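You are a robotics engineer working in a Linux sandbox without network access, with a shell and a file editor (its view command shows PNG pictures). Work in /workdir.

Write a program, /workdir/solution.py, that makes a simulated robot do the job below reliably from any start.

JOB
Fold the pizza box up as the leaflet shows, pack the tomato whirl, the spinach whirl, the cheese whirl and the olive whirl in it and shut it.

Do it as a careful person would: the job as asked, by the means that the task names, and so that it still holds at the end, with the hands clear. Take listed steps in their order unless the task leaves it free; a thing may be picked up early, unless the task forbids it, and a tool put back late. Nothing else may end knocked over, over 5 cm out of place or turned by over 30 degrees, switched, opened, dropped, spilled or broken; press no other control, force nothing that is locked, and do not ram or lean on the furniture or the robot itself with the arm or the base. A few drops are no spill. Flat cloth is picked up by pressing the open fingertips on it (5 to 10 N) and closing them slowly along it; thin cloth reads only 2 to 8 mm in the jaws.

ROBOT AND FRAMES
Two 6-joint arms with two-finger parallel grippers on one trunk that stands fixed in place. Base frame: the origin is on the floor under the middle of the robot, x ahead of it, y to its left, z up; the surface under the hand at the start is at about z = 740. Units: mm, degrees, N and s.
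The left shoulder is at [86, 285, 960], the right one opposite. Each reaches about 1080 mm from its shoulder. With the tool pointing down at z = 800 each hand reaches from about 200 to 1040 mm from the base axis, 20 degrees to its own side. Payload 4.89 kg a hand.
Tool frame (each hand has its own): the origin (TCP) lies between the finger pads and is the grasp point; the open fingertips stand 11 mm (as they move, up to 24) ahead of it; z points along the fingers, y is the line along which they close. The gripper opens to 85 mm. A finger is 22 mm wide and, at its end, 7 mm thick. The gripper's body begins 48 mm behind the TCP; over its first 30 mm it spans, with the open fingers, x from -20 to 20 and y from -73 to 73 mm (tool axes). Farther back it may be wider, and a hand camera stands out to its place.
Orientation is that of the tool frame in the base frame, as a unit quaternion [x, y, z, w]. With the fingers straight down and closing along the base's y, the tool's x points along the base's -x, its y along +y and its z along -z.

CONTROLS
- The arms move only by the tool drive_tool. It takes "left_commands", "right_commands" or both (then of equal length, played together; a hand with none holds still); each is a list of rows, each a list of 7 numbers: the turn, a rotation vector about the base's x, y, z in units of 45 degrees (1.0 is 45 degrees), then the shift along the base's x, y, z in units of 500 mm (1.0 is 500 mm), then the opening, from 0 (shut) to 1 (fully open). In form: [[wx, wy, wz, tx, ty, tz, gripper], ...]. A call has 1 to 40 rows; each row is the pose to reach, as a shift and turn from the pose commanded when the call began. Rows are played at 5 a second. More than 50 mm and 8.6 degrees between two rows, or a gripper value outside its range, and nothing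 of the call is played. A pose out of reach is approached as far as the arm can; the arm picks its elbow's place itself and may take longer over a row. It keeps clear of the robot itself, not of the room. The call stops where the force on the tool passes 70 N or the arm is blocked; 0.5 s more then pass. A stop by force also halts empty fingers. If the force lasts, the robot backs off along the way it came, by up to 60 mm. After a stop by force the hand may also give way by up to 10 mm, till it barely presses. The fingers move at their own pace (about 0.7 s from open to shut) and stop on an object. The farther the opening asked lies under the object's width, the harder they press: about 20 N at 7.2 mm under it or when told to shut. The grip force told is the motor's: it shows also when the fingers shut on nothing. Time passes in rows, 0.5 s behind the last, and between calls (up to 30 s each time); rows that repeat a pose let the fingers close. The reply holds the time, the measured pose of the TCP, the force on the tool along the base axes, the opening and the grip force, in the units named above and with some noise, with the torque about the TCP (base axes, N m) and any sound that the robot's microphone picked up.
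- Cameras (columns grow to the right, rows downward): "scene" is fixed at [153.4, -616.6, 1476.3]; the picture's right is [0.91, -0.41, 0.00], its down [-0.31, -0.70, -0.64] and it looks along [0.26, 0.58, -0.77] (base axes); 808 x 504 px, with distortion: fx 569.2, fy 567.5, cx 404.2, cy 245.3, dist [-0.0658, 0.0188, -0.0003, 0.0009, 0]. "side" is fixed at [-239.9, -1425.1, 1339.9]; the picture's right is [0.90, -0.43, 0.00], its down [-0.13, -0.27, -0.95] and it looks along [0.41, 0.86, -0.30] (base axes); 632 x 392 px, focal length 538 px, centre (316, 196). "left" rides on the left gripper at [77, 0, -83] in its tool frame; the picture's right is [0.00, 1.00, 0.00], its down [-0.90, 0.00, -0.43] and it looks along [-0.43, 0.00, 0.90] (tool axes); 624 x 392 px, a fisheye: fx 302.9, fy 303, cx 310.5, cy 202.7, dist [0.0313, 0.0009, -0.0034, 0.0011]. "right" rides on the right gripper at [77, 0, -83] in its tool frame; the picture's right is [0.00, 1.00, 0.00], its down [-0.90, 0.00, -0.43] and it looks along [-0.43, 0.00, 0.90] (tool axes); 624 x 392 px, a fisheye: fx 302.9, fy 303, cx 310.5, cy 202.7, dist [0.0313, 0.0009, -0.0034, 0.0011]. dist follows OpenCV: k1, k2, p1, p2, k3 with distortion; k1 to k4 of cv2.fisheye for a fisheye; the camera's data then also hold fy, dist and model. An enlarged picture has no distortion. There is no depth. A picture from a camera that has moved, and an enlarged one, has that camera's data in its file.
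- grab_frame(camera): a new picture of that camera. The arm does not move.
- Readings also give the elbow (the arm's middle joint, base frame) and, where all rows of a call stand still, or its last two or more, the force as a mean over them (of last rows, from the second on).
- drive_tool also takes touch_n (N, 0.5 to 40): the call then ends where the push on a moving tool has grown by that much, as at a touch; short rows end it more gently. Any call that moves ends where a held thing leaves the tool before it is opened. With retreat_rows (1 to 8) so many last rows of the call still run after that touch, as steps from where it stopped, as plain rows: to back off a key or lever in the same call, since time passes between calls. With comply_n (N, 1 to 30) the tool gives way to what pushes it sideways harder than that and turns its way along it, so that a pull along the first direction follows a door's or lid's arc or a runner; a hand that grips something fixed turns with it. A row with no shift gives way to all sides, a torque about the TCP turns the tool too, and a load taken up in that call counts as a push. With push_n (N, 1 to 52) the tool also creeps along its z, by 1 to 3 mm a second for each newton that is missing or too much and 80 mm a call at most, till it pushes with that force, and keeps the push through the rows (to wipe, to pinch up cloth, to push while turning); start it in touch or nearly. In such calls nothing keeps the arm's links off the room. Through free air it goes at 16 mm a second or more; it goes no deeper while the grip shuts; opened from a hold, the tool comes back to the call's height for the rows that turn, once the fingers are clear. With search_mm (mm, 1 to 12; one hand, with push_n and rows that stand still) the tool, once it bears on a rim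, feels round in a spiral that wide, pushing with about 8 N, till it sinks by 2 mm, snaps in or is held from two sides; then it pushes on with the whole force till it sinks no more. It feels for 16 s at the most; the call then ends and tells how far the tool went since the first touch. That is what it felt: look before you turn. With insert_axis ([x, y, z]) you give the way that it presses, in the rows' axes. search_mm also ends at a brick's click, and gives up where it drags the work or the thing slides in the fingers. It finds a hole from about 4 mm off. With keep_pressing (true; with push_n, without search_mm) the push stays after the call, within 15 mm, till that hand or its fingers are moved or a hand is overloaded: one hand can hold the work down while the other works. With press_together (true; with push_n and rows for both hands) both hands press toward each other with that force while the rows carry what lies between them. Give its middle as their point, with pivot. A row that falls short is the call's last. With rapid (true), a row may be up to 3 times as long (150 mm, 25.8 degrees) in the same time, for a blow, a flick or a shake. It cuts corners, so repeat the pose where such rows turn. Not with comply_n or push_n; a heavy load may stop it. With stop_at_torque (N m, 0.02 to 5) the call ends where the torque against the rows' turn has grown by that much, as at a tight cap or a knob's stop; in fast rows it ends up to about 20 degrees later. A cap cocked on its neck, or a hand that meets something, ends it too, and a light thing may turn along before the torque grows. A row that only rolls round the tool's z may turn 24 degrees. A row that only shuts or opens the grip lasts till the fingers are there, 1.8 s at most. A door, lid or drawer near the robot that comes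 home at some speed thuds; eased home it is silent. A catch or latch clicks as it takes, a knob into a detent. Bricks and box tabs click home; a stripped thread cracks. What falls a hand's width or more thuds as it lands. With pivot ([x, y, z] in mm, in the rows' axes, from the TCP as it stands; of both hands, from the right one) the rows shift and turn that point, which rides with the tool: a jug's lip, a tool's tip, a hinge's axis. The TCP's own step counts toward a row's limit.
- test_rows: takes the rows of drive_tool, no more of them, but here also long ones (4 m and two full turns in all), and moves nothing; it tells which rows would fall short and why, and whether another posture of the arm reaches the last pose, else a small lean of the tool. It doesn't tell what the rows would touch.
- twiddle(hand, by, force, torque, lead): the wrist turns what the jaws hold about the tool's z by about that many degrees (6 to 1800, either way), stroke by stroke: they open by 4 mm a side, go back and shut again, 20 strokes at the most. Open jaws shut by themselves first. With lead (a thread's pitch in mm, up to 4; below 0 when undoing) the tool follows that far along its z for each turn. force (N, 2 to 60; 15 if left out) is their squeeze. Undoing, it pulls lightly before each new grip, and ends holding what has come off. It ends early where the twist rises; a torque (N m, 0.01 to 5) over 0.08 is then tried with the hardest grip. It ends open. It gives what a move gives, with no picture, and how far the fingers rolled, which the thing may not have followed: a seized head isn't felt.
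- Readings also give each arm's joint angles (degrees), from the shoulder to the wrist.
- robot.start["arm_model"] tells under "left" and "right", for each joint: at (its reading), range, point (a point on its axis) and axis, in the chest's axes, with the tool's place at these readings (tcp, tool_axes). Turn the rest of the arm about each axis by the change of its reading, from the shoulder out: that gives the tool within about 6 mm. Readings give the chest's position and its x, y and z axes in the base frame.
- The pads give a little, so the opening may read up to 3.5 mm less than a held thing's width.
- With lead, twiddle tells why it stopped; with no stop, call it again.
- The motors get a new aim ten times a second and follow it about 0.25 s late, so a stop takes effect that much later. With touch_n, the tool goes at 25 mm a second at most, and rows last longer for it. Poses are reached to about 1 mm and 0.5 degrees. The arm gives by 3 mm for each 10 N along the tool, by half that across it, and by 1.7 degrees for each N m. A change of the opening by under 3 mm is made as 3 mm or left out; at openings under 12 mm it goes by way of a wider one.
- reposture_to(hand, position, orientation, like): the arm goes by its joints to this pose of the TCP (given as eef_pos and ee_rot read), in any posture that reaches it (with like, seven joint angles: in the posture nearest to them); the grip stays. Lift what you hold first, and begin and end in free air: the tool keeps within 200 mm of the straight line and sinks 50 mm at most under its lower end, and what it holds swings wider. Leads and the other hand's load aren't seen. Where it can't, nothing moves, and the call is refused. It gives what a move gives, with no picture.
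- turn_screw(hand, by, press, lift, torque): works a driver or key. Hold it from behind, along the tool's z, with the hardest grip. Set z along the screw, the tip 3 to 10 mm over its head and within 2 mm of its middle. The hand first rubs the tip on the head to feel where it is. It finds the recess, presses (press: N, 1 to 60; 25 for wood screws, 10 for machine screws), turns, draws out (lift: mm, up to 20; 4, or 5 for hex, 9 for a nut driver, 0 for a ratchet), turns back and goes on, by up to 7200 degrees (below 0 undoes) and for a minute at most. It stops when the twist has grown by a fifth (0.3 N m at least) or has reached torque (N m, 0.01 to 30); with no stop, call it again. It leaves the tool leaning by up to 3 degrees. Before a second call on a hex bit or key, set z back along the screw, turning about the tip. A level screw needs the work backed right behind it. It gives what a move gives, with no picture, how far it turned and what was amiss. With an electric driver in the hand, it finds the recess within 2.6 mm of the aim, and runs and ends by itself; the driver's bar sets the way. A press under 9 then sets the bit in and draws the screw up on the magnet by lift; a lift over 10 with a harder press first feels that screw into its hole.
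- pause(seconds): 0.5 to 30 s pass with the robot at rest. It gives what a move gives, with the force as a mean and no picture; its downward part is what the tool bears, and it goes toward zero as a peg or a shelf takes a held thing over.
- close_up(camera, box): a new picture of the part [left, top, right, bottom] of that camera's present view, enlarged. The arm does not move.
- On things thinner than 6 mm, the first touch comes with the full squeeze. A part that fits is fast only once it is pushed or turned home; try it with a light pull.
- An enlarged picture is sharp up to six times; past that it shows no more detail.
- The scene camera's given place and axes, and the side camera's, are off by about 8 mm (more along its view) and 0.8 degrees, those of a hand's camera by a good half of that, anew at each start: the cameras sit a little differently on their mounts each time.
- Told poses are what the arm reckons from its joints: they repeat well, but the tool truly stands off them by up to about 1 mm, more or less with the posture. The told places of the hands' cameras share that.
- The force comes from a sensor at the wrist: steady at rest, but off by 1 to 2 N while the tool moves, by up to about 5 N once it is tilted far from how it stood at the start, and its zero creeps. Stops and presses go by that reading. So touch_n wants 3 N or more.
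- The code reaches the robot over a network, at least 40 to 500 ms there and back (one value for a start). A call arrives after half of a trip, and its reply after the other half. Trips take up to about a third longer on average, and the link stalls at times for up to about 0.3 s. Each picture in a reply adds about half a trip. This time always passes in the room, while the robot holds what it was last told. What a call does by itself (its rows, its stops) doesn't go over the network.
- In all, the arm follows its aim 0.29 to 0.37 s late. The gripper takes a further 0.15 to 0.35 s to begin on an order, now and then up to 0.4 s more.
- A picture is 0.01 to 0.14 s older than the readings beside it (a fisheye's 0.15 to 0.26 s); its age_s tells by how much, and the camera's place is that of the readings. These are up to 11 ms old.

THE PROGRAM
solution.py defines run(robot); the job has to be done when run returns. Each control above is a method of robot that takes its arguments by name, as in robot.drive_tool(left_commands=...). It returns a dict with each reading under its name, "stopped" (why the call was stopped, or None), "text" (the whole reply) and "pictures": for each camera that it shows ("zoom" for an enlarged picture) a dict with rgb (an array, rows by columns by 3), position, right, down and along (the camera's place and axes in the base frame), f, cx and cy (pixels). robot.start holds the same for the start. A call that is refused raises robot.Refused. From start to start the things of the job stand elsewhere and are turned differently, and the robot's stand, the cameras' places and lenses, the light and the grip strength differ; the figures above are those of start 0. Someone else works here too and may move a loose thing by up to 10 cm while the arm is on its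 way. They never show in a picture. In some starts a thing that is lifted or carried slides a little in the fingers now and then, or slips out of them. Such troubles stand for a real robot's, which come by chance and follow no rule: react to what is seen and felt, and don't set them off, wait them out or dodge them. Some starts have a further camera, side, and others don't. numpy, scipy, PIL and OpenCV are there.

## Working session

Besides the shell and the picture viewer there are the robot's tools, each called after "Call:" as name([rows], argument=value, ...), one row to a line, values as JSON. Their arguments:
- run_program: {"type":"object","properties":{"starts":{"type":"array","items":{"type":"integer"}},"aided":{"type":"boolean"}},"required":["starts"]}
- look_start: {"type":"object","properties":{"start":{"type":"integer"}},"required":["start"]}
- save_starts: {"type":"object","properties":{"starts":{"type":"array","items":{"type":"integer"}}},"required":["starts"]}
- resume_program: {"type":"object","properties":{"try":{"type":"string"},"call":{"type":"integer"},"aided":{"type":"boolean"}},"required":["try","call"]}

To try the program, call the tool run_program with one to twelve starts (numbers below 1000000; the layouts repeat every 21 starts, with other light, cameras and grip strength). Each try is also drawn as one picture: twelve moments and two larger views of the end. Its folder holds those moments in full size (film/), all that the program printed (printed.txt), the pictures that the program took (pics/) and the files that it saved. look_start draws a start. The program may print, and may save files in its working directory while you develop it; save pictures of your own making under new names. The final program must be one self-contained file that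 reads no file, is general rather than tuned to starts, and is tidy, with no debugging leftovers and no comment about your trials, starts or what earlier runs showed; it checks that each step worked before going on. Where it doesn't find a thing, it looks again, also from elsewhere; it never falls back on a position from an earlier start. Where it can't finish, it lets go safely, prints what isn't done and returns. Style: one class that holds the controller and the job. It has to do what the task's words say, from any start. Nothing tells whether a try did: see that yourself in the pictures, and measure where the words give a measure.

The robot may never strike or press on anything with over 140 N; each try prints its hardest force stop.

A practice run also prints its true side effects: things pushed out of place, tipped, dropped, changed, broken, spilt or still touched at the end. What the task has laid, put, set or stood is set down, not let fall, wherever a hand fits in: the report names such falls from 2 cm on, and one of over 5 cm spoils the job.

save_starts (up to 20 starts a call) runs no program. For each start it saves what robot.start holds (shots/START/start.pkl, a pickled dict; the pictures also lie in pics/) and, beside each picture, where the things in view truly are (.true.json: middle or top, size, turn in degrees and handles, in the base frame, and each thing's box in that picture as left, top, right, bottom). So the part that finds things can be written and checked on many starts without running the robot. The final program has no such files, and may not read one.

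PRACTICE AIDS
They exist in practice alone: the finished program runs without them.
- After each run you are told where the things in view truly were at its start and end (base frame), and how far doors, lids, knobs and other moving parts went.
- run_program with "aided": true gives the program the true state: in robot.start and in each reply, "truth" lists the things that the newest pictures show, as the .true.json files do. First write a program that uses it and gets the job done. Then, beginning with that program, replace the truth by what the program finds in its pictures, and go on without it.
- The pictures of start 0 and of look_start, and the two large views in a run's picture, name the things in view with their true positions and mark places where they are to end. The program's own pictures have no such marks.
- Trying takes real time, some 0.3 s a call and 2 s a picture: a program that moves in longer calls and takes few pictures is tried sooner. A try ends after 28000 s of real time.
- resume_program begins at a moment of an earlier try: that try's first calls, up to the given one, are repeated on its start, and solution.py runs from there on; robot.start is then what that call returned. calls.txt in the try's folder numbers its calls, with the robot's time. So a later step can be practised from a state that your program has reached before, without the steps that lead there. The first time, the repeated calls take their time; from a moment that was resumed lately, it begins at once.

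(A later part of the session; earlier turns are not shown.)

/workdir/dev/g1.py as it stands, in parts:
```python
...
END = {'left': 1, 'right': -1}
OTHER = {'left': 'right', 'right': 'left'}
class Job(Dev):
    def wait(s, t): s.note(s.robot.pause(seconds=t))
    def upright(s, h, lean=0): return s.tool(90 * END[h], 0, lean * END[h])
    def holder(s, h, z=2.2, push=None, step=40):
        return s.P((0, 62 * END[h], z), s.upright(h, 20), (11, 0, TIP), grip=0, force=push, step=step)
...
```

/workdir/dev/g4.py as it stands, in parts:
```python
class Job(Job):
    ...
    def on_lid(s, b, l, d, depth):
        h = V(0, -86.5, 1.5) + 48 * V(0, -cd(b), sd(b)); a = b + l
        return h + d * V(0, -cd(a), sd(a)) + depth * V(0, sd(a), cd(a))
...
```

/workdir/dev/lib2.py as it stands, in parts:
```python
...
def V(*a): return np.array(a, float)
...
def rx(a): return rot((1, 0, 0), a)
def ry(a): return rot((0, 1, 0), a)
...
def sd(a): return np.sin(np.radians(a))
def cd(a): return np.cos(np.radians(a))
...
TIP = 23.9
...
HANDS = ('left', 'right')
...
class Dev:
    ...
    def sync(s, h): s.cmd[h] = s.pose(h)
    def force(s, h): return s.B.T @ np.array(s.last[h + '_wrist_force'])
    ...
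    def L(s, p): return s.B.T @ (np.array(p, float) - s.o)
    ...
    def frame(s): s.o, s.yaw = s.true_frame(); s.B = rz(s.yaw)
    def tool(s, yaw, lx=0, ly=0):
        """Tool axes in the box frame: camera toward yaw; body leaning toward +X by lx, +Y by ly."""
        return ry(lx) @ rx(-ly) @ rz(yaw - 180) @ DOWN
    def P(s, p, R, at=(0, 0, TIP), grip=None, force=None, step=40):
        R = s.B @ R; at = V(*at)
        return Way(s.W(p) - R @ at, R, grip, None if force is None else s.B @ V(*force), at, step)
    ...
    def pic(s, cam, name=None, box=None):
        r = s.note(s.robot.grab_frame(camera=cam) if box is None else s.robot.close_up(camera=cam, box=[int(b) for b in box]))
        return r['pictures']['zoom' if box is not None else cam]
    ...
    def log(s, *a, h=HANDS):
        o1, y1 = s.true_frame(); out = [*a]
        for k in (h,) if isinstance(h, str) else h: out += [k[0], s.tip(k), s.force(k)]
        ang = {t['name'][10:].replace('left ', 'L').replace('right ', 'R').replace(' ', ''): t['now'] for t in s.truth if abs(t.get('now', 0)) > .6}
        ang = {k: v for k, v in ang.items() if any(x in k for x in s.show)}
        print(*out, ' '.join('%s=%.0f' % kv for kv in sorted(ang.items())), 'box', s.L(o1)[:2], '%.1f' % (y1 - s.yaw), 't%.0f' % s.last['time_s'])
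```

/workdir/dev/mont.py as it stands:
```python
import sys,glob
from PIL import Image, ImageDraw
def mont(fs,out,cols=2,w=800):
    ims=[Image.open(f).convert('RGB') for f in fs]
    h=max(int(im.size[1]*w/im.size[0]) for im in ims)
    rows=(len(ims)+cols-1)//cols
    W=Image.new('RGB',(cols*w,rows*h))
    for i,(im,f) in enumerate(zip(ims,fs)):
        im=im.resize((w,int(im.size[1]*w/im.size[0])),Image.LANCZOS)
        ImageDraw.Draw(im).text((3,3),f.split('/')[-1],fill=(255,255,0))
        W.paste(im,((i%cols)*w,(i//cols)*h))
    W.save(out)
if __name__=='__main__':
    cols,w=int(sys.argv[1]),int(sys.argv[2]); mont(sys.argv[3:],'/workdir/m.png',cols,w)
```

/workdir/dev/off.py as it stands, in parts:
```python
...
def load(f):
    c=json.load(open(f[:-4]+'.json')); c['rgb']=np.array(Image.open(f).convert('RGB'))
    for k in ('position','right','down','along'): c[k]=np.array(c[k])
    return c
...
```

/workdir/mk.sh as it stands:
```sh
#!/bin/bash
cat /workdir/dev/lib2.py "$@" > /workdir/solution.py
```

Call:
resume_program(try="035_start5", call=92, aided=true)

```text
start 5: the program ran to its end; ended at 340 s after 37 calls; force stops 0; side effects: none; picture: runs/036_start5/film.png
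truly, at the start (base frame, mm): pizza box middle [621.0, -59.0, 741.0], turned 176.0 degrees; tomato whirl middle [577.0, 349.0, 761.0], turned 125.0 degrees; pizza box inside top [621.0, -61.0, 743.0], turned 176.0 degrees; spinach whirl middle [626.0, 279.0, 761.0], turned -165.0 degrees; cheese whirl middle [651.0, 401.0, 761.0], turned -95.0 degrees; olive whirl middle [700.0, 330.0, 761.0], turned -25.0 degrees; cooling board middle [638.0, 340.0, 745.0], turned 125.0 degrees; pizza box right side middle [516.0, -52.0, 741.0], turned to 0.0 degrees (shut 90.0, open 0.0); pizza box right back ear middle [509.0, -162.0, 741.0], turned to 0.0 degrees (shut 90.0, open 0.0); pizza box back wall middle [614.0, -170.0, 741.0], turned to -0.0 degrees (shut 90.0, open 0.0); pizza box right front ear middle [524.0, 60.0, 741.0], turned to -0.0 degrees (shut 90.0, open 0.0); pizza box front wall middle [629.0, 51.0, 741.0], turned to -0.0 degrees (shut 90.0, open 0.0); pizza box wall top middle [631.0, 78.0, 741.0], turned to -0.0 degrees (shut 90.0, open 0.0); pizza box left side middle [727.0, -67.0, 741.0], turned to 0.0 degrees (shut 90.0, open 0.0); pizza box inner wall middle [633.0, 105.0, 741.0], turned to 0.0 degrees (shut 90.0, open 0.0); pizza box left back ear middle [719.0, -177.0, 741.0], turned to 0.0 degrees (shut 90.0, open 0.0)
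truly, at the end (base frame, mm): pizza box middle [616.0, -48.0, 741.0], turned 175.0 degrees; tomato whirl middle [647.0, -90.0, 754.0], turned 123.0 degrees; pizza box inside top [615.0, -50.0, 743.0], turned 175.0 degrees; cheese whirl middle [646.0, 398.0, 761.0], turned -94.0 degrees; pizza box left lid wing middle [693.0, -177.0, 854.0], turned to 52.1 degrees (shut 90.0, open 0.0); pizza box left back ear middle [663.0, -138.0, 766.0], turned to 85.8 degrees (shut 90.0, open 0.0); pizza box lid middle [604.0, -184.0, 850.0], turned to 49.1 degrees (shut 90.0, open 0.0); pizza box left side middle [697.0, -55.0, 766.0], turned to 89.1 degrees (shut 90.0, open 0.0); pizza box lid flap middle [605.0, -174.0, 933.0], turned to 88.0 degrees (shut 90.0, open 0.0); pizza box back wall middle [607.0, -154.0, 755.0], turned to 34.1 degrees (shut 90.0, open 0.0); pizza box right back ear middle [554.0, -128.0, 766.0], turned to 87.7 degrees (shut 90.0, open 0.0); pizza box wall top middle [623.0, 35.0, 790.0], turned to 89.0 degrees (shut 90.0, open 0.0); pizza box right lid wing middle [517.0, -162.0, 854.0], turned to 51.7 degrees (shut 90.0, open 0.0); pizza box inner wall middle [622.0, 31.0, 766.0], turned to 90.1 degrees (shut 90.0, open 0.0); pizza box right side middle [534.0, -41.0, 766.0], turned to 89.1 degrees (shut 90.0, open 0.0); pizza box front wall middle [623.0, 38.0, 766.0], turned to 89.4 degrees (shut 90.0, open 0.0)
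truly, parts that move: pizza box right side turns from 90 (shut) to 0 (open) degrees: 0 at the start, 0 to 89.2 on the way, 89.1 at the end; pizza box right back ear turns from 90 (shut) to 0 (open) degrees: 0 at the start, 0 to 148.4 on the way, 87.7 at the end; pizza box back wall turns from 90 (shut) to 0 (open) degrees: -0 at the start, -0.3 to 90.6 on the way, 34.1 at the end; pizza box right front ear turns from 90 (shut) to 0 (open) degrees: -0 at the start, -0 to 89.6 on the way, 89.6 at the end; pizza box front wall turns from 90 (shut) to 0 (open) degrees: -0 at the start, -0 to 89.4 on the way, 89.4 at the end; pizza box wall top turns from 90 (shut) to 0 (open) degrees: -0 at the start, -0 to 89.4 on the way, 89 at the end; pizza box left side turns from 90 (shut) to 0 (open) degrees: 0 at the start, 0 to 89.2 on the way, 89.1 at the end; pizza box inner wall turns from 90 (shut) to 0 (open) degrees: 0 at the start, 0 to 90.1 on the way, 90.1 at the end
pinch 2.9 24.4 r [ -82.8 -204.4   22.9] [ 1.7 -1.3 -0.2] Rlidwing=74 lidflap=88 box [0.4 0.4] -0.0 t268
up r [-82.7 -66.8 121.8] [ 1.2 -5.3  2.1] Rlidwing=74 backwall=90 lid=-2 lidflap=88 box [0.2 0.4] -0.2 t273
bend 88 12 r [-82.8 -56.  118.2] [-0.6 -4.9  5.8] Rlidwing=74 backwall=91 lid=6 lidflap=88 box [0.3 0.8] -0.5 t279
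bend 70 35 r [-82.7 -63.3 115. ] [-2.1 -1.1 12.6] Rlidwing=74 backwall=77 lid=23 lidflap=88 box [0.3 0.8] -0.5 t280
bend 50 55 r [-82.7 -79.2 103.7] [-0.1 -3.7  7.3] Rlidwing=74 backwall=51 lid=52 lidflap=88 box [0.3 0.8] -0.5 t281
bend 30 75 r [-82.8 -90.2  90.3] [-0.4 -4.7  5.1] Rlidwing=74 backwall=30 lid=73 lidflap=88 box [0.3 0.8] -0.5 t282
bend 15 90 r [-83.1 -94.9  78.4] [ 0.6 -4.9  3.6] Rlidwing=74 backwall=15 lid=89 lidflap=88 box [0.3 0.8] -0.5 t284
back 30 68 r [-83.3 -96.7  92.5] [-0.1 -0.2 -0.8] Rlidwing=74 backwall=28 lid=70 lidflap=88 box [0.3 1. ] -0.5 t290
back 45 48 r [-83.2 -95.  103.7] [ 0.8  0.2 -3.2] Rlidwing=74 backwall=42 lid=52 lidflap=88 box [0.3 1. ] -0.5 t291
free r [-171.   -93.8  104.3] [ 1.  -0.3 -1.2] Rlidwing=52 backwall=35 lid=50 lidflap=88 box [0.7 1.1] -0.3 t296
rest r [-149.9 -299.1  260.8] [-0.  -0.7 -0.3] Llidwing=52 Rlidwing=52 backwall=34 lid=49 lidflap=88 box [-2.6  2.2] -0.2 t299
{'name': 'tomato whirl', 'centre': [577.0, 349.0, 761.0], 'size': [54.0, 54.0, 23.0], 'yaw': 125.0, 'tilt': 0, 'foot_top_z': [750.0, 773.0]}
at l [-70.7 389.9  33.9] [-0.4 -0.8 -0.2] Llidwing=52 Rlidwing=52 backwall=34 lid=49 lidflap=88 box [ 0.1 -0. ] -0.0 t303
tomato 57 58.0 1.5
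tomato 55 55.2 0.2
tomato 54 54.8 1.4
tomato 53 52.0 1.4
tomato 52 52.0 1.1
tomato 51 51.1 0.9
tomato 50 50.9 1.9
weight [-0.8 -1.5 -2.1] 50.9 1.6 [-73.1 389.1  99. ]
down l [ 38. -40.  30.] [-0.5 -0.6  5.4] Llidwing=52 Rlidwing=52 backwall=34 lid=49 lidflap=88 box [0. 0.] 0.0 t336
[ 35.3 -39.1  14. ]
end l [ 37.5 -39.8 113.6] [-0.1 -1.3 -0.9] r [-146.  -301.9  260.5] [-0.3 -0.5 -0.5] Llidwing=52 Rlidwing=52 backwall=34 lid=49 lidflap=88 box [0.4 0. ] 0.0 t340
```

```bash
cd /workdir; ls runs/036_start5/pics runs/036_start5/film; tail -5 runs/036_start5/calls.txt; python3 dev/mont.py 2 800 runs/036_start5/pics/*_left.png runs/036_start5/pics/*_scene.png
```

```text
runs/036_start5/film:
00_163s.png
01_175s.png
02_198s.png
03_209s.png
04_224s.png
05_259s.png
06_259s.png
07_288s.png
08_299s.png
09_316s.png
10_340s.png
11_340s.png

runs/036_start5/pics:
126_right.json
126_right.png
127_scene.json
127_scene.png
128_right.json
128_right.png
147_scene.json
147_scene.png
158_left.json
158_left.png
161_left.json
161_left.png
164_left.json
164_left.png
166_left.json
166_left.png
167_scene.json
167_scene.png
125 336.5 s drive_tool
126 336.6 s grab_frame
127 339.6 s drive_tool
128 339.8 s grab_frame
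129 340.1 s grab_frame
```

View /workdir/m.png

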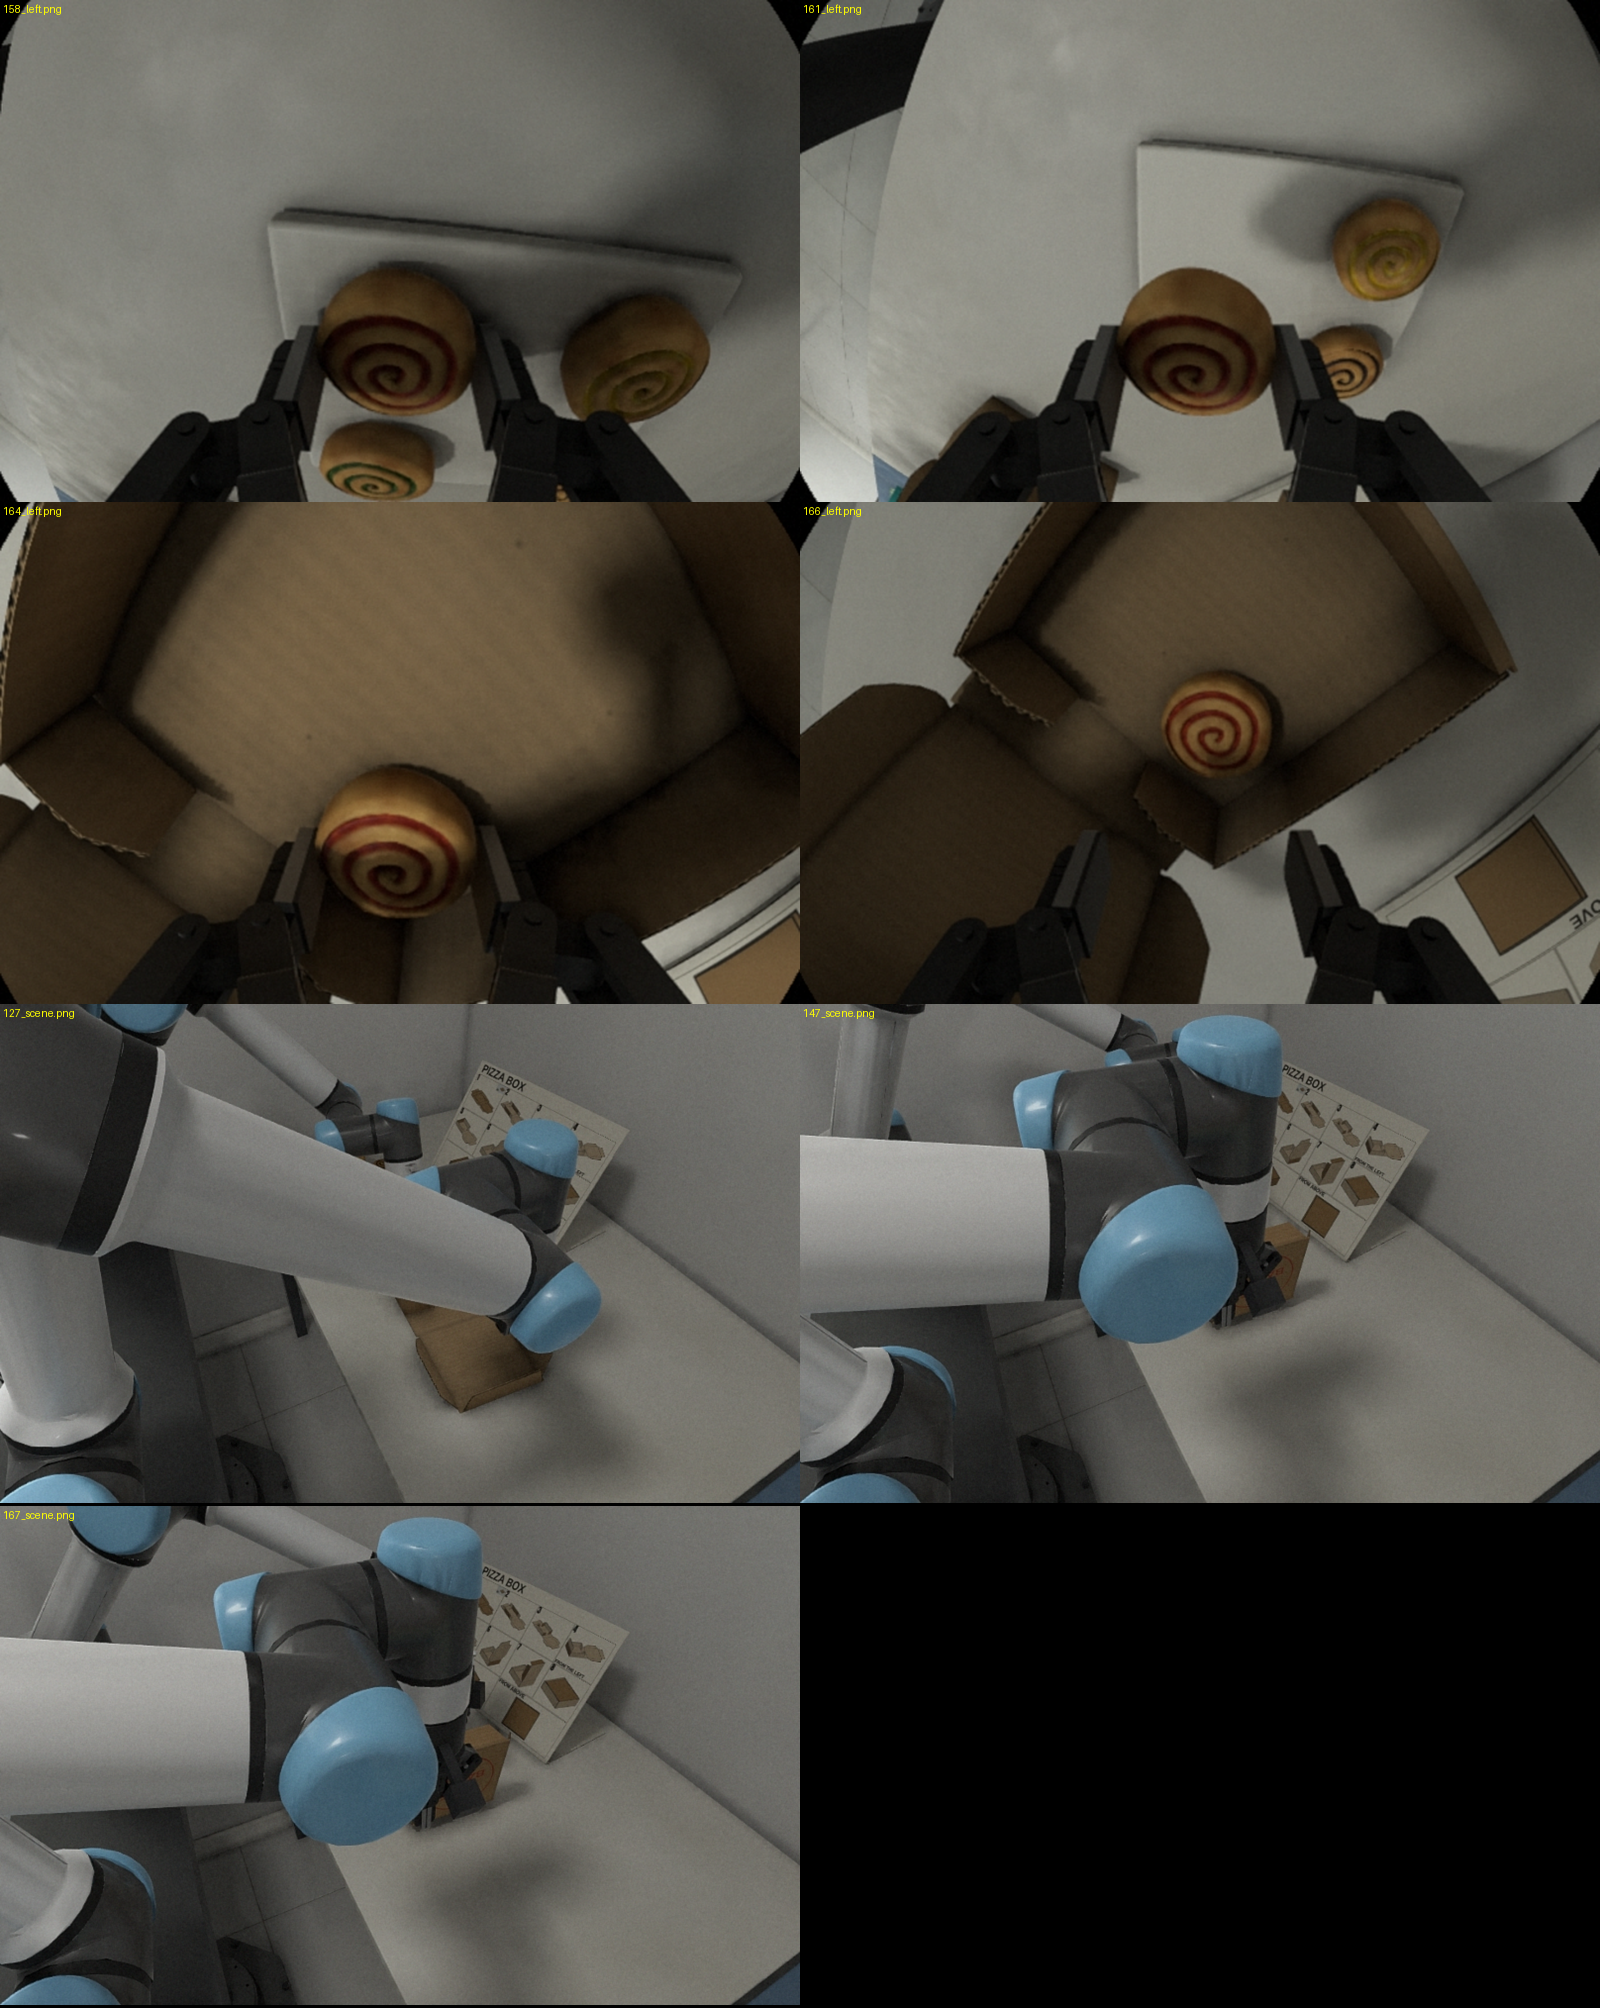

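```bash
cd /workdir
cat > dev/g5.py <<'E'
class Job(Job):
    def raise_lid(s, d=70, hold=4, wing=75):
        def G(b, l, grip, up=0, out=0, w=wing):
            a = b + l; r = 22 + up
            Rl = rx(-a); R = Rl @ ry(w - 90) @ rx(a) @ s.tool(-90, 0, np.interp(a, (0, 90, 110), (-15, 38, 52)))
            return s.P(s.on_lid(b, l, d, r * sd(w) + out * -cd(w)) + V(-77.2 - r * cd(w) - out * sd(w), 0, 0), R, (0, 0, 14), grip, None, 15 if up == 0 else 40)
        s.go(right=[G(0, 0, 45, 80, w=60), G(0, 0, 45, 25, w=60), G(0, 0, 45, 0, w=60)]); s.go(right=[G(0, 0, 20, w=60), G(0, 0, 0, w=60), G(0, 0, 0, w=65), G(0, 0, 0)]); s.log('pinch', s.last['right_opening'], s.last['right_grip_force'], h='right')
        s.go(right=[G(b, 0, 0) for b in range(10, 91, 10)] + [G(88, 12, 0), G(84, 22, 0)]); s.log('up', h='right')
        s.wait(hold)
        s.go(right=[G(75, 34, 0), G(66, 44, 0)]); s.log('bend', h='right')
        s.wait(2)
        s.go(right=[G(55, 32, 0), G(42, 22, 0)]); s.log('back', h='right')
        s.go(right=[G(42, 22, 0, w=60), G(42, 22, 20, w=60), G(42, 22, 45, w=60), G(42, 22, 45, w=60)])
        s.go(right=[G(42, 22, 45, 45, w=60), G(42, 22, 0, 45, 70, w=60)]); s.log('free', h='right')
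    def whirl(s, name, spot, yaw0, yaw):
        c = s.L(s.T[name + ' whirl']['centre'])
        def Q(p, z, g, step=40, y=yaw): return s.P((p[0], p[1], z), s.tool(y), (0, 0, 0), g, None, step)
        s.go(left=[Q(c, 130, 68, y=yaw0)]); s.pic('left'); print({t['name']: t['centre'] for t in s.truth if 'whirl' in t['name'] or 'board' in t['name']})
        s.go(left=[Q(c, 60, 68, y=yaw0), Q(c, 32, 68, 10, y=yaw0)]); s.log('at', h='left')
        s.go(left=[Q(c, 32, 47, y=yaw0)] * 5); print(name, s.last['left_opening'], s.last['left_grip_force'], s.force('left'))
        s.go(left=[Q(c, 45, None, 6, y=yaw0), Q(c, 110, None, y=yaw0), Q(spot, 110, None)]); s.pic('left'); print('held', s.last['left_opening'], s.last['left_grip_force'], s.L(s.T[name + ' whirl']['centre']))
        s.go(left=[Q(spot, 45, None), Q(spot, 26, None, 6)]); s.log('down', h='left')
        s.go(left=[Q(spot, 26, 60)] * 3 + [Q(spot, 110, 60)]); s.pic('left'); print(s.L(s.T[name + ' whirl']['centre']))
    def squeeze(s, b0, l0, far='left', d=125, depth=24):
        sx = {far: 1, OTHER[far]: -1}
        def Q(h, b, l, x, up=0, f=0, step=15):
            R = s.tool(180, 15 * sx[h], 12 * END[h])
            return s.P(s.on_lid(b, l, d, depth) + V(sx[h] * x, 0, up), R, (11 * sx[h], 0, TIP), 0, (sx[h] * f, 0, 0), step)
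        def go(*a): s.go(**{h: [Q(h, *w) for w in a] for h in HANDS})
        go((b0, l0, 118, 90, 0, 40)); go((b0, l0, 118, 0, 0, 30)); s.log('beside')
        go((b0, l0, 102, 0, 0, 8), (b0, l0, 75, 0, 6, 4)); s.log('squeezed')
        for t in (.25, .5, .75, 1):
            go((b0 + (88 - b0) * t, l0 + (42 - l0) * t, 75, 0, 6, 8)); s.log('carry', t)
        for l in (50, 57, 64, 70):
            go((88, l, 75, 0, 6, 6)); s.log('tuck', l)
            if max(np.abs(s.force(h)).max() for h in HANDS) > 15: return
        go((88, 70, 95, 0, 0, 5)); s.log('let go'); go((88, 70, 110, 60, 0, 30)); s.wait(3); s.log('free')
def run(robot):
    d = s = Job(robot); d.pic('scene'); d.pic('right'); d.frame(); d.show = ['wing', 'flap', 'lid', 'backwall']
    s.go(left=[s.holder('left', 30)]); s.sync('left')
    s.go(left=[s.P((25, 50, 30), s.tool(90, 10, 25), (11, 0, TIP), 0), s.P((25, 50, 2.2), s.tool(90, 10, 25), (11, 0, TIP), 0, (0, 0, 42), 8)])
    s.raise_lid(); s.go(left=[s.holder('left', 130)], right=[s.P((-150, -330, 260), s.upright('right'))]); s.pic('scene'); s.log('rest', h='right'); s.frame()
    y0 = (125 - s.yaw + 45) % 90 + 45
    for n, p in (('tomato', (33, -35)), ('spinach', (-33, -35)), ('cheese', (33, 31)), ('olive', (-33, 31))): s.whirl(n, p, y0, 135)
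    s.pic('left'); s.pic('right'); s.frame(); s.log('packed')
    s.squeeze(s.T['back wall']['now'], s.T['lid']['now'])
    s.pic('left'); s.pic('right')
E
./mk.sh dev/g1.py dev/g3.py dev/g4.py dev/g5.py
```

```text
(no output)
```

Call:
resume_program(try="035_start5", call=92, aided=true)

```text
start 5: the program ran to its end; ended at 384 s after 66 calls; force stops 0; side effects: pizza box roll is still touched; picture: runs/037_start5/film.png
truly, at the start (base frame, mm): pizza box middle [621.0, -59.0, 741.0], turned 176.0 degrees; tomato whirl middle [577.0, 349.0, 761.0], turned 125.0 degrees; pizza box inside top [621.0, -61.0, 743.0], turned 176.0 degrees; spinach whirl middle [626.0, 279.0, 761.0], turned -165.0 degrees; cheese whirl middle [651.0, 401.0, 761.0], turned -95.0 degrees; olive whirl middle [700.0, 330.0, 761.0], turned -25.0 degrees; cooling board middle [638.0, 340.0, 745.0], turned 125.0 degrees; pizza box right side middle [516.0, -52.0, 741.0], turned to 0.0 degrees (shut 90.0, open 0.0); pizza box right back ear middle [509.0, -162.0, 741.0], turned to 0.0 degrees (shut 90.0, open 0.0); pizza box back wall middle [614.0, -170.0, 741.0], turned to -0.0 degrees (shut 90.0, open 0.0); pizza box right front ear middle [524.0, 60.0, 741.0], turned to -0.0 degrees (shut 90.0, open 0.0); pizza box front wall middle [629.0, 51.0, 741.0], turned to -0.0 degrees (shut 90.0, open 0.0); pizza box wall top middle [631.0, 78.0, 741.0], turned to -0.0 degrees (shut 90.0, open 0.0); pizza box left side middle [727.0, -67.0, 741.0], turned to 0.0 degrees (shut 90.0, open 0.0); pizza box inner wall middle [633.0, 105.0, 741.0], turned to 0.0 degrees (shut 90.0, open 0.0); pizza box left back ear middle [719.0, -177.0, 741.0], turned to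 0.0 degrees (shut 90.0, open 0.0)
truly, at the end (base frame, mm): pizza box middle [615.0, -49.0, 743.0], turned 175.0 degrees; tomato whirl middle [644.0, -87.0, 756.0], turned 130.0 degrees; pizza box inside top [615.0, -51.0, 744.0], turned 175.0 degrees; spinach whirl middle [579.0, -82.0, 756.0], turned -159.0 degrees; cheese whirl middle [650.0, -21.0, 755.0], turned -91.0 degrees; olive whirl middle [584.0, -15.0, 755.0], turned -20.0 degrees; pizza box wall top middle [622.0, 35.0, 790.0], turned to 88.9 degrees (shut 90.0, open 0.0); pizza box front wall middle [623.0, 37.0, 766.0], turned to 89.4 degrees (shut 90.0, open 0.0); pizza box inner wall middle [622.0, 30.0, 766.0], turned to 90.3 degrees (shut 90.0, open 0.0); pizza box right side middle [534.0, -42.0, 767.0], turned to 89.1 degrees (shut 90.0, open 0.0); pizza box left side middle [697.0, -56.0, 767.0], turned to 89.1 degrees (shut 90.0, open 0.0); pizza box right back ear middle [554.0, -129.0, 769.0], turned to 87.7 degrees (shut 90.0, open 0.0); pizza box back wall middle [607.0, -154.0, 760.0], turned to 40.0 degrees (shut 90.0, open 0.0); pizza box right lid wing middle [513.0, -211.0, 848.0], turned to 51.6 degrees (shut 90.0, open 0.0); pizza box left back ear middle [663.0, -139.0, 768.0], turned to 85.8 degrees (shut 90.0, open 0.0); pizza box lid middle [601.0, -227.0, 836.0], turned to 6.3 degrees (shut 90.0, open 0.0)
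truly, parts that move: pizza box right side turns from 90 (shut) to 0 (open) degrees: 0 at the start, 0 to 89.1 on the way, 89.1 at the end; pizza box right back ear turns from 90 (shut) to 0 (open) degrees: 0 at the start, 0 to 90.1 on the way, 87.7 at the end; pizza box back wall turns from 90 (shut) to 0 (open) degrees: -0 at the start, -0 to 48.1 on the way, 40 at the end; pizza box right front ear turns from 90 (shut) to 0 (open) degrees: -0 at the start, -0 to 89.6 on the way, 89.6 at the end; pizza box front wall turns from 90 (shut) to 0 (open) degrees: -0 at the start, -0 to 89.4 on the way, 89.4 at the end; pizza box wall top turns from 90 (shut) to 0 (open) degrees: -0 at the start, -0 to 89.1 on the way, 88.9 at the end; pizza box left side turns from 90 (shut) to 0 (open) degrees: 0 at the start, 0 to 89.1 on the way, 89.1 at the end; pizza box inner wall turns from 90 (shut) to 0 (open) degrees: 0 at the start, 0 to 90.3 on the way, 90.3 at the end
ped in row 5 (left hand): the held thing left the tool; the commanded pose is now the measured one
cheese 48.4 1.0 [-0.6 -0.9 -0.1]
held 48.4 1.3 [32.4 31.3 99. ]
down l [33.3 31.3 26.6] [-0.1 -0.4  0.5] backwall=40 lid=6 lidflap=88 box [0. 0.] 0.0 t341
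[32.4 31.3 14. ]
{'tomato whirl': [644.0, -86.0, 754.0], 'spinach whirl': [579.0, -81.0, 754.0], 'cheese whirl': [650.0, -20.0, 754.0], 'olive whirl': [700.0, 330.0, 761.0], 'cooling board': [638.0, 340.0, 745.0]}
at l [ 53.7 384.5  31.6] [ 0.1 -0.8  0.2] Llidwing=52 Rlidwing=52 lid=6 lidflap=88 box [-0.5 -0. ] -0.4 t348
olive 48.4 2.8 [-0.2 -1.2  0.9]
held 48.4 2.3 [-33.8  31.   98. ]
down l [-32.8  31.3  25.6] [-0.1 -0.7  0.1] backwall=40 lidflap=88 box [0. 0.] 0.0 t357
[-33.9  32.   14. ]
packed l [-32.9  31.5 110.3] [ 0.2 -0.8 -0.8] r [-147.5 -321.9  266.5] [-0.8 -1.1 -0.3] Rlidwing=52 backwall=40 box [0. 0.] 0.0 t360
  >> left hand out of reach, approached as far as the arm can: row 9 (row 9: joint 3 at its end (1 is at the shoulder); short by 10.0 mm and 1.0 degrees)
beside l [  71.7 -126.6   98.9] [ 0.6 -1.5  0.7] r [-123.8 -212.4  154.9] [ 0.5 -1.3 -1. ] Llidwing=52 Rlidwing=52 backwall=40 lid=6 lidflap=88 box [ 0.1 -0.1] -0.1 t365
squeezed l [  26.2 -127.3   98.7] [ 0.7 -1.1  0.1] r [ -78.5 -213.4  154.6] [-0.  -1.1 -1.4] Llidwing=52 Rlidwing=52 backwall=40 lid=6 lidflap=88 box [ 0.1 -0.1] -0.1 t368
carry 0.25 l [ 26.1 -77.4 123.1] [ 0.3 -1.8  0.5] r [ -78.5 -163.4  179.2] [ 0.2 -1.  -1.4] Llidwing=52 Rlidwing=52 backwall=40 lid=6 lidflap=88 box [ 0.1 -0.1] -0.1 t370
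carry 0.5 l [ 26.1 -22.7 128.9] [ 0.3 -2.1  0.5] r [ -78.7 -109.   185.6] [ 0.3 -1.1 -1.1] Llidwing=52 Rlidwing=52 backwall=40 lid=6 lidflap=88 box [ 0.  -0.1] 0.0 t372
carry 0.75 l [ 26.2  30.6 117.3] [-0.  -1.   0.3] r [-78.2 -55.8 173.4] [ 0.3 -1.2 -1.2] Rlidwing=52 lid=6 box [0.1 0. ] 0.1 t375
carry 1 l [26.4 75.8 88.7] [ 0.4 -0.9  0.2] r [-78.1 -10.9 145.3] [ 0.6 -1.  -1. ] Rlidwing=52 backwall=40 box [0. 0.] 0.0 t377
tuck 50 l [26.2 85.8 73.9] [ 0.1 -0.4  0.9] r [-78.2  -0.9 130.9] [ 0.7 -0.7 -1.1] Rlidwing=52 backwall=40 box [0. 0.] 0.0 t378
tuck 57 l [26.6 93.3 60.5] [ 0.3 -1.4  0.5] r [-78.4   6.6 117.6] [ 0.7 -0.6 -1. ] Rlidwing=52 backwall=40 box [0. 0.] 0.0 t380
tuck 64 l [26.2 98.6 46.3] [-1.1 -0.4  4.3] r [-78.2  12.5 103.1] [ 0.7 -0.7 -0.8] Rlidwing=52 backwall=40 box [-0.1 -1. ] -0.0 t382
tuck 70 l [26.5 99.4 45.8] [-6.7 -2.7 29.4] r [-78.4  14.8  90.4] [ 0.2 -1.1 -0.6] Rlidwing=52 backwall=40 box [-0.1 -1. ] -0.0 t383
```

```bash
cd /workdir; head -40 runs/037_start5/printed.txt | cut -c1-260; cat runs/037_start5/calls.txt | sed -n 88,115p
```

```text
pinch 2.9 25.2 r [ -83.2 -204.8   22.9] [-0.5 -1.4 -1.6] Rlidwing=74 lidflap=88 box [0.2 0.3] -0.1 t269
up r [-82.6 -51.4 116.1] [-0.6 -2.5 11.1] Rlidwing=74 lid=11 lidflap=88 box [0.1 0.5] -0.2 t274
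  >> right hand out of reach, approached as far as the arm can: row 1 (row 1: the arm would meet the other arm; short by 3.0 mm and 1.0 degrees)
bend r [-82.4 -51.9 115.7] [ 0.7  0.5 12.2] Rlidwing=75 lid=13 lidflap=88 box [0.1 0.5] -0.2 t280
back r [ -82.7 -123.1  111.6] [ 4.3  3.9 -2.7] Rlidwing=74 backwall=48 lid=22 lidflap=88 box [0.4 0.3] -0.3 t285
free r [-171.8 -123.4  112.5] [ 1.3 -0.7 -1.3] Rlidwing=52 backwall=41 lid=7 box [0.6 0.4] -0.3 t290
rest r [-149.9 -320.8  265.8] [ 0.2 -0.9 -0.5] backwall=40 lid=6 lidflap=88 box [-2.7  1.5] 0.1 t293
{'tomato whirl': [577.0, 349.0, 761.0], 'spinach whirl': [626.0, 279.0, 761.0], 'cheese whirl': [651.0, 401.0, 761.0], 'olive whirl': [700.0, 330.0, 761.0], 'cooling board': [638.0, 340.0, 745.0]}
at l [-69.5 393.3  32.7] [-0.5 -0.   0.3] Llidwing=52 Rlidwing=52 backwall=40 lid=6 lidflap=88 box [-0.2 -0.1] -0.0 t298
tomato 47.5 3.5 [-1.  -0.6  4. ]
held 47.5 2.8 [ 31.7 -35.   98. ]
down l [ 33.1 -35.1  26.8] [-0.5 -0.4  0.9] Llidwing=52 backwall=40 lid=6 box [0. 0.] 0.0 t307
[ 31.7 -35.   14. ]
{'tomato whirl': [644.0, -86.0, 754.0], 'spinach whirl': [626.0, 279.0, 761.0], 'cheese whirl': [651.0, 401.0, 761.0], 'olive whirl': [700.0, 330.0, 761.0], 'cooling board': [638.0, 340.0, 745.0]}
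at l [-15.3 327.4  32.4] [-0.3 -0.4  0.1] Llidwing=52 Rlidwing=52 lid=6 lidflap=88 box [0.1 0. ] 0.1 t315
spinach 48.4 2.4 [-0.3 -0.8  1.8]
held 48.0 2.5 [-33.5 -35.2  98. ]
down l [-32.9 -35.2  26.3] [-0.3 -0.4  0.7] backwall=40 lid=6 box [0. 0.] 0.0 t323
[-33.5 -35.2  14. ]
{'tomato whirl': [644.0, -86.0, 754.0], 'spinach whirl': [579.0, -81.0, 754.0], 'cheese whirl': [651.0, 401.0, 761.0], 'olive whirl': [700.0, 330.0, 761.0], 'cooling board': [638.0, 340.0, 745.0]}
at l [ -0.2 450.8  32.4] [ 0.3 -0.7  0.4] Llidwing=52 Rlidwing=52 backwall=40 lid=6 lidflap=88 box [-0.2 -0.1] -0.0 t332
STOPPED stopped in row 5 (left hand): the held thing left the tool; the commanded pose is now the measured one
cheese 48.4 1.0 [-0.6 -0.9 -0.1]
held 48.4 1.3 [32.4 31.3 99. ]
down l [33.3 31.3 26.6] [-0.1 -0.4  0.5] backwall=40 lid=6 lidflap=88 box [0. 0.] 0.0 t341
[32.4 31.3 14. ]
{'tomato whirl': [644.0, -86.0, 754.0], 'spinach whirl': [579.0, -81.0, 754.0], 'cheese whirl': [650.0, -20.0, 754.0], 'olive whirl': [700.0, 330.0, 761.0], 'cooling board': [638.0, 340.0, 745.0]}
at l [ 53.7 384.5  31.6] [ 0.1 -0.8  0.2] Llidwing=52 Rlidwing=52 lid=6 lidflap=88 box [-0.5 -0. ] -0.4 t348
olive 48.4 2.8 [-0.2 -1.2  0.9]
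held 48.4 2.3 [-33.8  31.   98. ]
down l [-32.8  31.3  25.6] [-0.1 -0.7  0.1] backwall=40 lidflap=88 box [0. 0.] 0.0 t357
[-33.9  32.   14. ]
packed l [-32.9  31.5 110.3] [ 0.2 -0.8 -0.8] r [-147.5 -321.9  266.5] [-0.8 -1.1 -0.3] Rlidwing=52 backwall=40 box [0. 0.] 0.0 t360
  >> left hand out of reach, approached as far as the arm can: row 9 (row 9: joint 3 at its end (1 is at the shoulder); short by 10.0 mm and 1.0 degrees)
beside l [  71.7 -126.6   98.9] [ 0.6 -1.5  0.7] r [-123.8 -212.4  154.9] [ 0.5 -1.3 -1. ] Llidwing=52 Rlidwing=52 backwall=40 lid=6 lidflap=88 box [ 0.1 -0.1] -0.1 t365
squeezed l [  26.2 -127.3   98.7] [ 0.7 -1.1  0.1] r [ -78.5 -213.4  154.6] [-0.  -1.1 -1.4] Llidwing=52 Rlidwing=52 backwall=40 lid=6 lidflap=88 box [ 0.1 -0.1] -0.1 t368
carry 0.25 l [ 26.1 -77.4 123.1] [ 0.3 -1.8  0.5] r [ -78.5 -163.4  179.2] [ 0.2 -1.  -1.4] Llidwing=52 Rlidwing=52 backwall=40 lid=6 lidflap=88 box [ 0.1 -0.1] -0.1 t370
carry 0.5 l [ 26.1 -22.7 128.9] [ 0.3 -2.1  0.5] r [ -78.7 -109.   185.6] [ 0.3 -1.1 -1.1] Llidwing=52 Rlidwing=52 backwall=40 lid=6 lidflap=88 box [ 0.  -0.1] 0.0 t372
carry 0.75 l [ 26.2  30.6 117.3] [-0.  -1.   0.3] r [-78.2 -55.8 173.4] [ 0.3 -1.2 -1.2] Rlidwing=52 lid=6 box [0.1 0. ] 0.1 t375
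carry 1 l [26.4 75.8 88.7] [ 0.4 -0.9  0.2] r [-78.1 -10.9 145.3] [ 0.6 -1.  -1. ] Rlidwing=52 backwall=40 box [0. 0.] 0.0 t377
88 242.8 s drive_tool
89 249.5 s pause
90 252.5 s drive_tool
91 258.6 s drive_tool
92 258.8 s grab_frame
93 259.1 s grab_frame
94 259.4 s grab_frame
95 260.7 s drive_tool
96 263.4 s drive_tool
97 266.1 s drive_tool
98 269.2 s drive_tool
99 274.1 s drive_tool
100 278.8 s pause
101 279.9 s drive_tool
102 282.6 s pause
103 284.6 s drive_tool
104 287.1 s drive_tool
105 289.5 s drive_tool
106 292.8 s drive_tool
107 293.0 s grab_frame
108 295.8 s drive_tool
109 295.9 s grab_frame
110 297.9 s drive_tool
111 300.4 s drive_tool
112 304.6 s drive_tool
113 304.8 s grab_frame
114 307.0 s drive_tool
115 309.5 s drive_tool
```

```bash
cd /workdir
python3 - <<'E'
import json,glob,pickle,numpy as np
for s in range(21):
    T={}
    for f in glob.glob(f'shots/{s}/pics/*.true.json')+glob.glob(f'shots/{s}/*.true.json'):
        d=json.load(open(f))
        for t in (d if isinstance(d,list) else d.get('things',d.get('truth',[]))): T[t['name']]=t
    b=T['pizza box']; yaw=b['yaw']%360-180; c,sn=np.cos(np.radians(yaw)),np.sin(np.radians(yaw))
    def L(p): d=np.array(p[:2])-b['centre'][:2]; return np.round([c*d[0]+sn*d[1],-sn*d[0]+c*d[1]])
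    bo=T.get('cooling board'); lf=T.get('box leaflet')
    st=pickle.load(open(f'shots/{s}/start.pkl','rb'))
    print(s,b['centre'][:2],'%.0f'%yaw,'board',bo and (bo['centre'][:2],L(bo['centre']).tolist()),'leaf',lf and (lf['centre'][:2],L(lf['centre']).tolist(),lf.get('yaw')), list(st['pictures']), [n for n in T if 'pizza' not in n and 'whirl' not in n and n not in('cooling board','box leaflet')])
E
```

```text
0 [422.0, -52.0] -10 board ([525.0, 234.0], [52.0, 300.0]) leaf ([753.0, 12.0], [315.0, 121.0], -91.0) ['scene', 'right', 'left', 'side'] []
1 [536.0, -57.0] 6 board None leaf ([815.0, -86.0], [274.0, -58.0], -79.0) ['scene', 'right', 'left', 'side'] []
2 [733.0, 12.0] 12 board ([801.0, 373.0], [142.0, 339.0]) leaf None ['scene', 'right', 'left', 'side'] []
3 [777.0, -61.0] -2 board ([773.0, 349.0], [-18.0, 410.0]) leaf None ['scene', 'right', 'left', 'side'] []
4 [592.0, -2.0] 16 board None leaf None ['scene', 'right', 'left', 'side'] []
5 [621.0, -59.0] -4 board ([638.0, 340.0], [-11.0, 399.0]) leaf None ['scene', 'right', 'left', 'side'] []
6 [736.0, -52.0] 10 board None leaf None ['scene', 'right', 'left', 'side'] []
7 [703.0, -394.0] -25 board None leaf None ['scene', 'right', 'left', 'side'] []
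8 [749.0, 106.0] -4 board None leaf None ['scene', 'right', 'left', 'side'] []
9 [653.0, -74.0] 33 board ([724.0, 334.0], [282.0, 304.0]) leaf None ['scene', 'right', 'left', 'side'] []
10 [784.0, -76.0] -2 board ([662.0, 248.0], [-133.0, 320.0]) leaf None ['scene', 'right', 'left', 'side'] []
11 [622.0, -404.0] -49 board None leaf None ['scene', 'right', 'left', 'side'] []
12 [721.0, -32.0] 25 board None leaf None ['scene', 'right', 'left', 'side'] []
13 [784.0, 66.0] 2 board ([733.0, 411.0], [-39.0, 347.0]) leaf None ['scene', 'right', 'left', 'side'] []
14 [681.0, -12.0] -29 board None leaf None ['scene', 'right', 'left', 'side'] []
15 [842.0, -36.0] -2 board ([828.0, 281.0], [-25.0, 316.0]) leaf None ['scene', 'right', 'left', 'side'] []
16 [759.0, 5.0] 5 board ([847.0, 363.0], [119.0, 349.0]) leaf None ['scene', 'right', 'left', 'side'] []
17 [837.0, -73.0] -42 board ([709.0, 200.0], [-278.0, 117.0]) leaf None ['scene', 'right', 'left', 'side'] []
18 [809.0, 62.0] -14 board None leaf None ['scene', 'right', 'left', 'side'] []
19 [761.0, 21.0] -19 board None leaf None ['scene', 'right', 'left', 'side'] []
20 [801.0, 52.0] -13 board ([675.0, 340.0], [-188.0, 252.0]) leaf None ['scene', 'right', 'left', 'side'] []
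```

```bash
cd /workdir; cat dev/mont.py; cat dev/off.py; python3 dev/mont.py 4 480 $(for s in 0 1 2 3 4 5 6 7 8 9 10 11 12 13 14 15 16 17 18 19 20; do ls shots/$s/pics/*scene.png; done)
```

```text
import sys,glob
from PIL import Image, ImageDraw
def mont(fs,out,cols=2,w=800):
    ims=[Image.open(f).convert('RGB') for f in fs]
    h=max(int(im.size[1]*w/im.size[0]) for im in ims)
    rows=(len(ims)+cols-1)//cols
    W=Image.new('RGB',(cols*w,rows*h))
    for i,(im,f) in enumerate(zip(ims,fs)):
        im=im.resize((w,int(im.size[1]*w/im.size[0])),Image.LANCZOS)
        ImageDraw.Draw(im).text((3,3),f.split('/')[-1],fill=(255,255,0))
        W.paste(im,((i%cols)*w,(i//cols)*h))
    W.save(out)
if __name__=='__main__':
    cols,w=int(sys.argv[1]),int(sys.argv[2]); mont(sys.argv[3:],'/workdir/m.png',cols,w)
exec(open('/workdir/dev/lib0.py').read())
import json,glob,os
def load(f):
    c=json.load(open(f[:-4]+'.json')); c['rgb']=np.array(Image.open(f).convert('RGB'))
    for k in ('position','right','down','along'): c[k]=np.array(c[k])
    return c
def rect(c,o,B,xr,yr,z,res):
    xs=np.arange(xr[0],xr[1],res); ys=np.arange(yr[0],yr[1],res)
    # picture: columns = -y , rows = -x
    Y,X=np.meshgrid(ys[::-1],xs[::-1])
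    P=o+np.stack([X,Y,np.full_like(X,z)],-1)@B.T
    u=project(c,P).astype(np.float32)
    im=cv2.remap(c['rgb'],u[...,0],u[...,1],cv2.INTER_LINEAR)
    ok=(u[...,0]>0)&(u[...,1]>0)&(u[...,0]<c['rgb'].shape[1]-1)&(u[...,1]<c['rgb'].shape[0]-1)
    return im,ok
def grid(im,xr,yr,res,st=20):
    im=im.copy()
    for x in np.arange(np.ceil(xr[0]/st)*st,xr[1],st):
        r=int(round((xr[1]-res-x)/res)); 
        im[r,::4]=(0,0,255); cv2.putText(im,'%d'%x,(0,r),0,.4,(255,255,0),1)
    for y in np.arange(np.ceil(yr[0]/st)*st,yr[1],st):
        r=int(round((yr[1]-res-y)/res)); 
        im[::4,r]=(0,0,255); cv2.putText(im,'%d'%y,(r,12),0,.4,(255,255,0),1)
    return im
```

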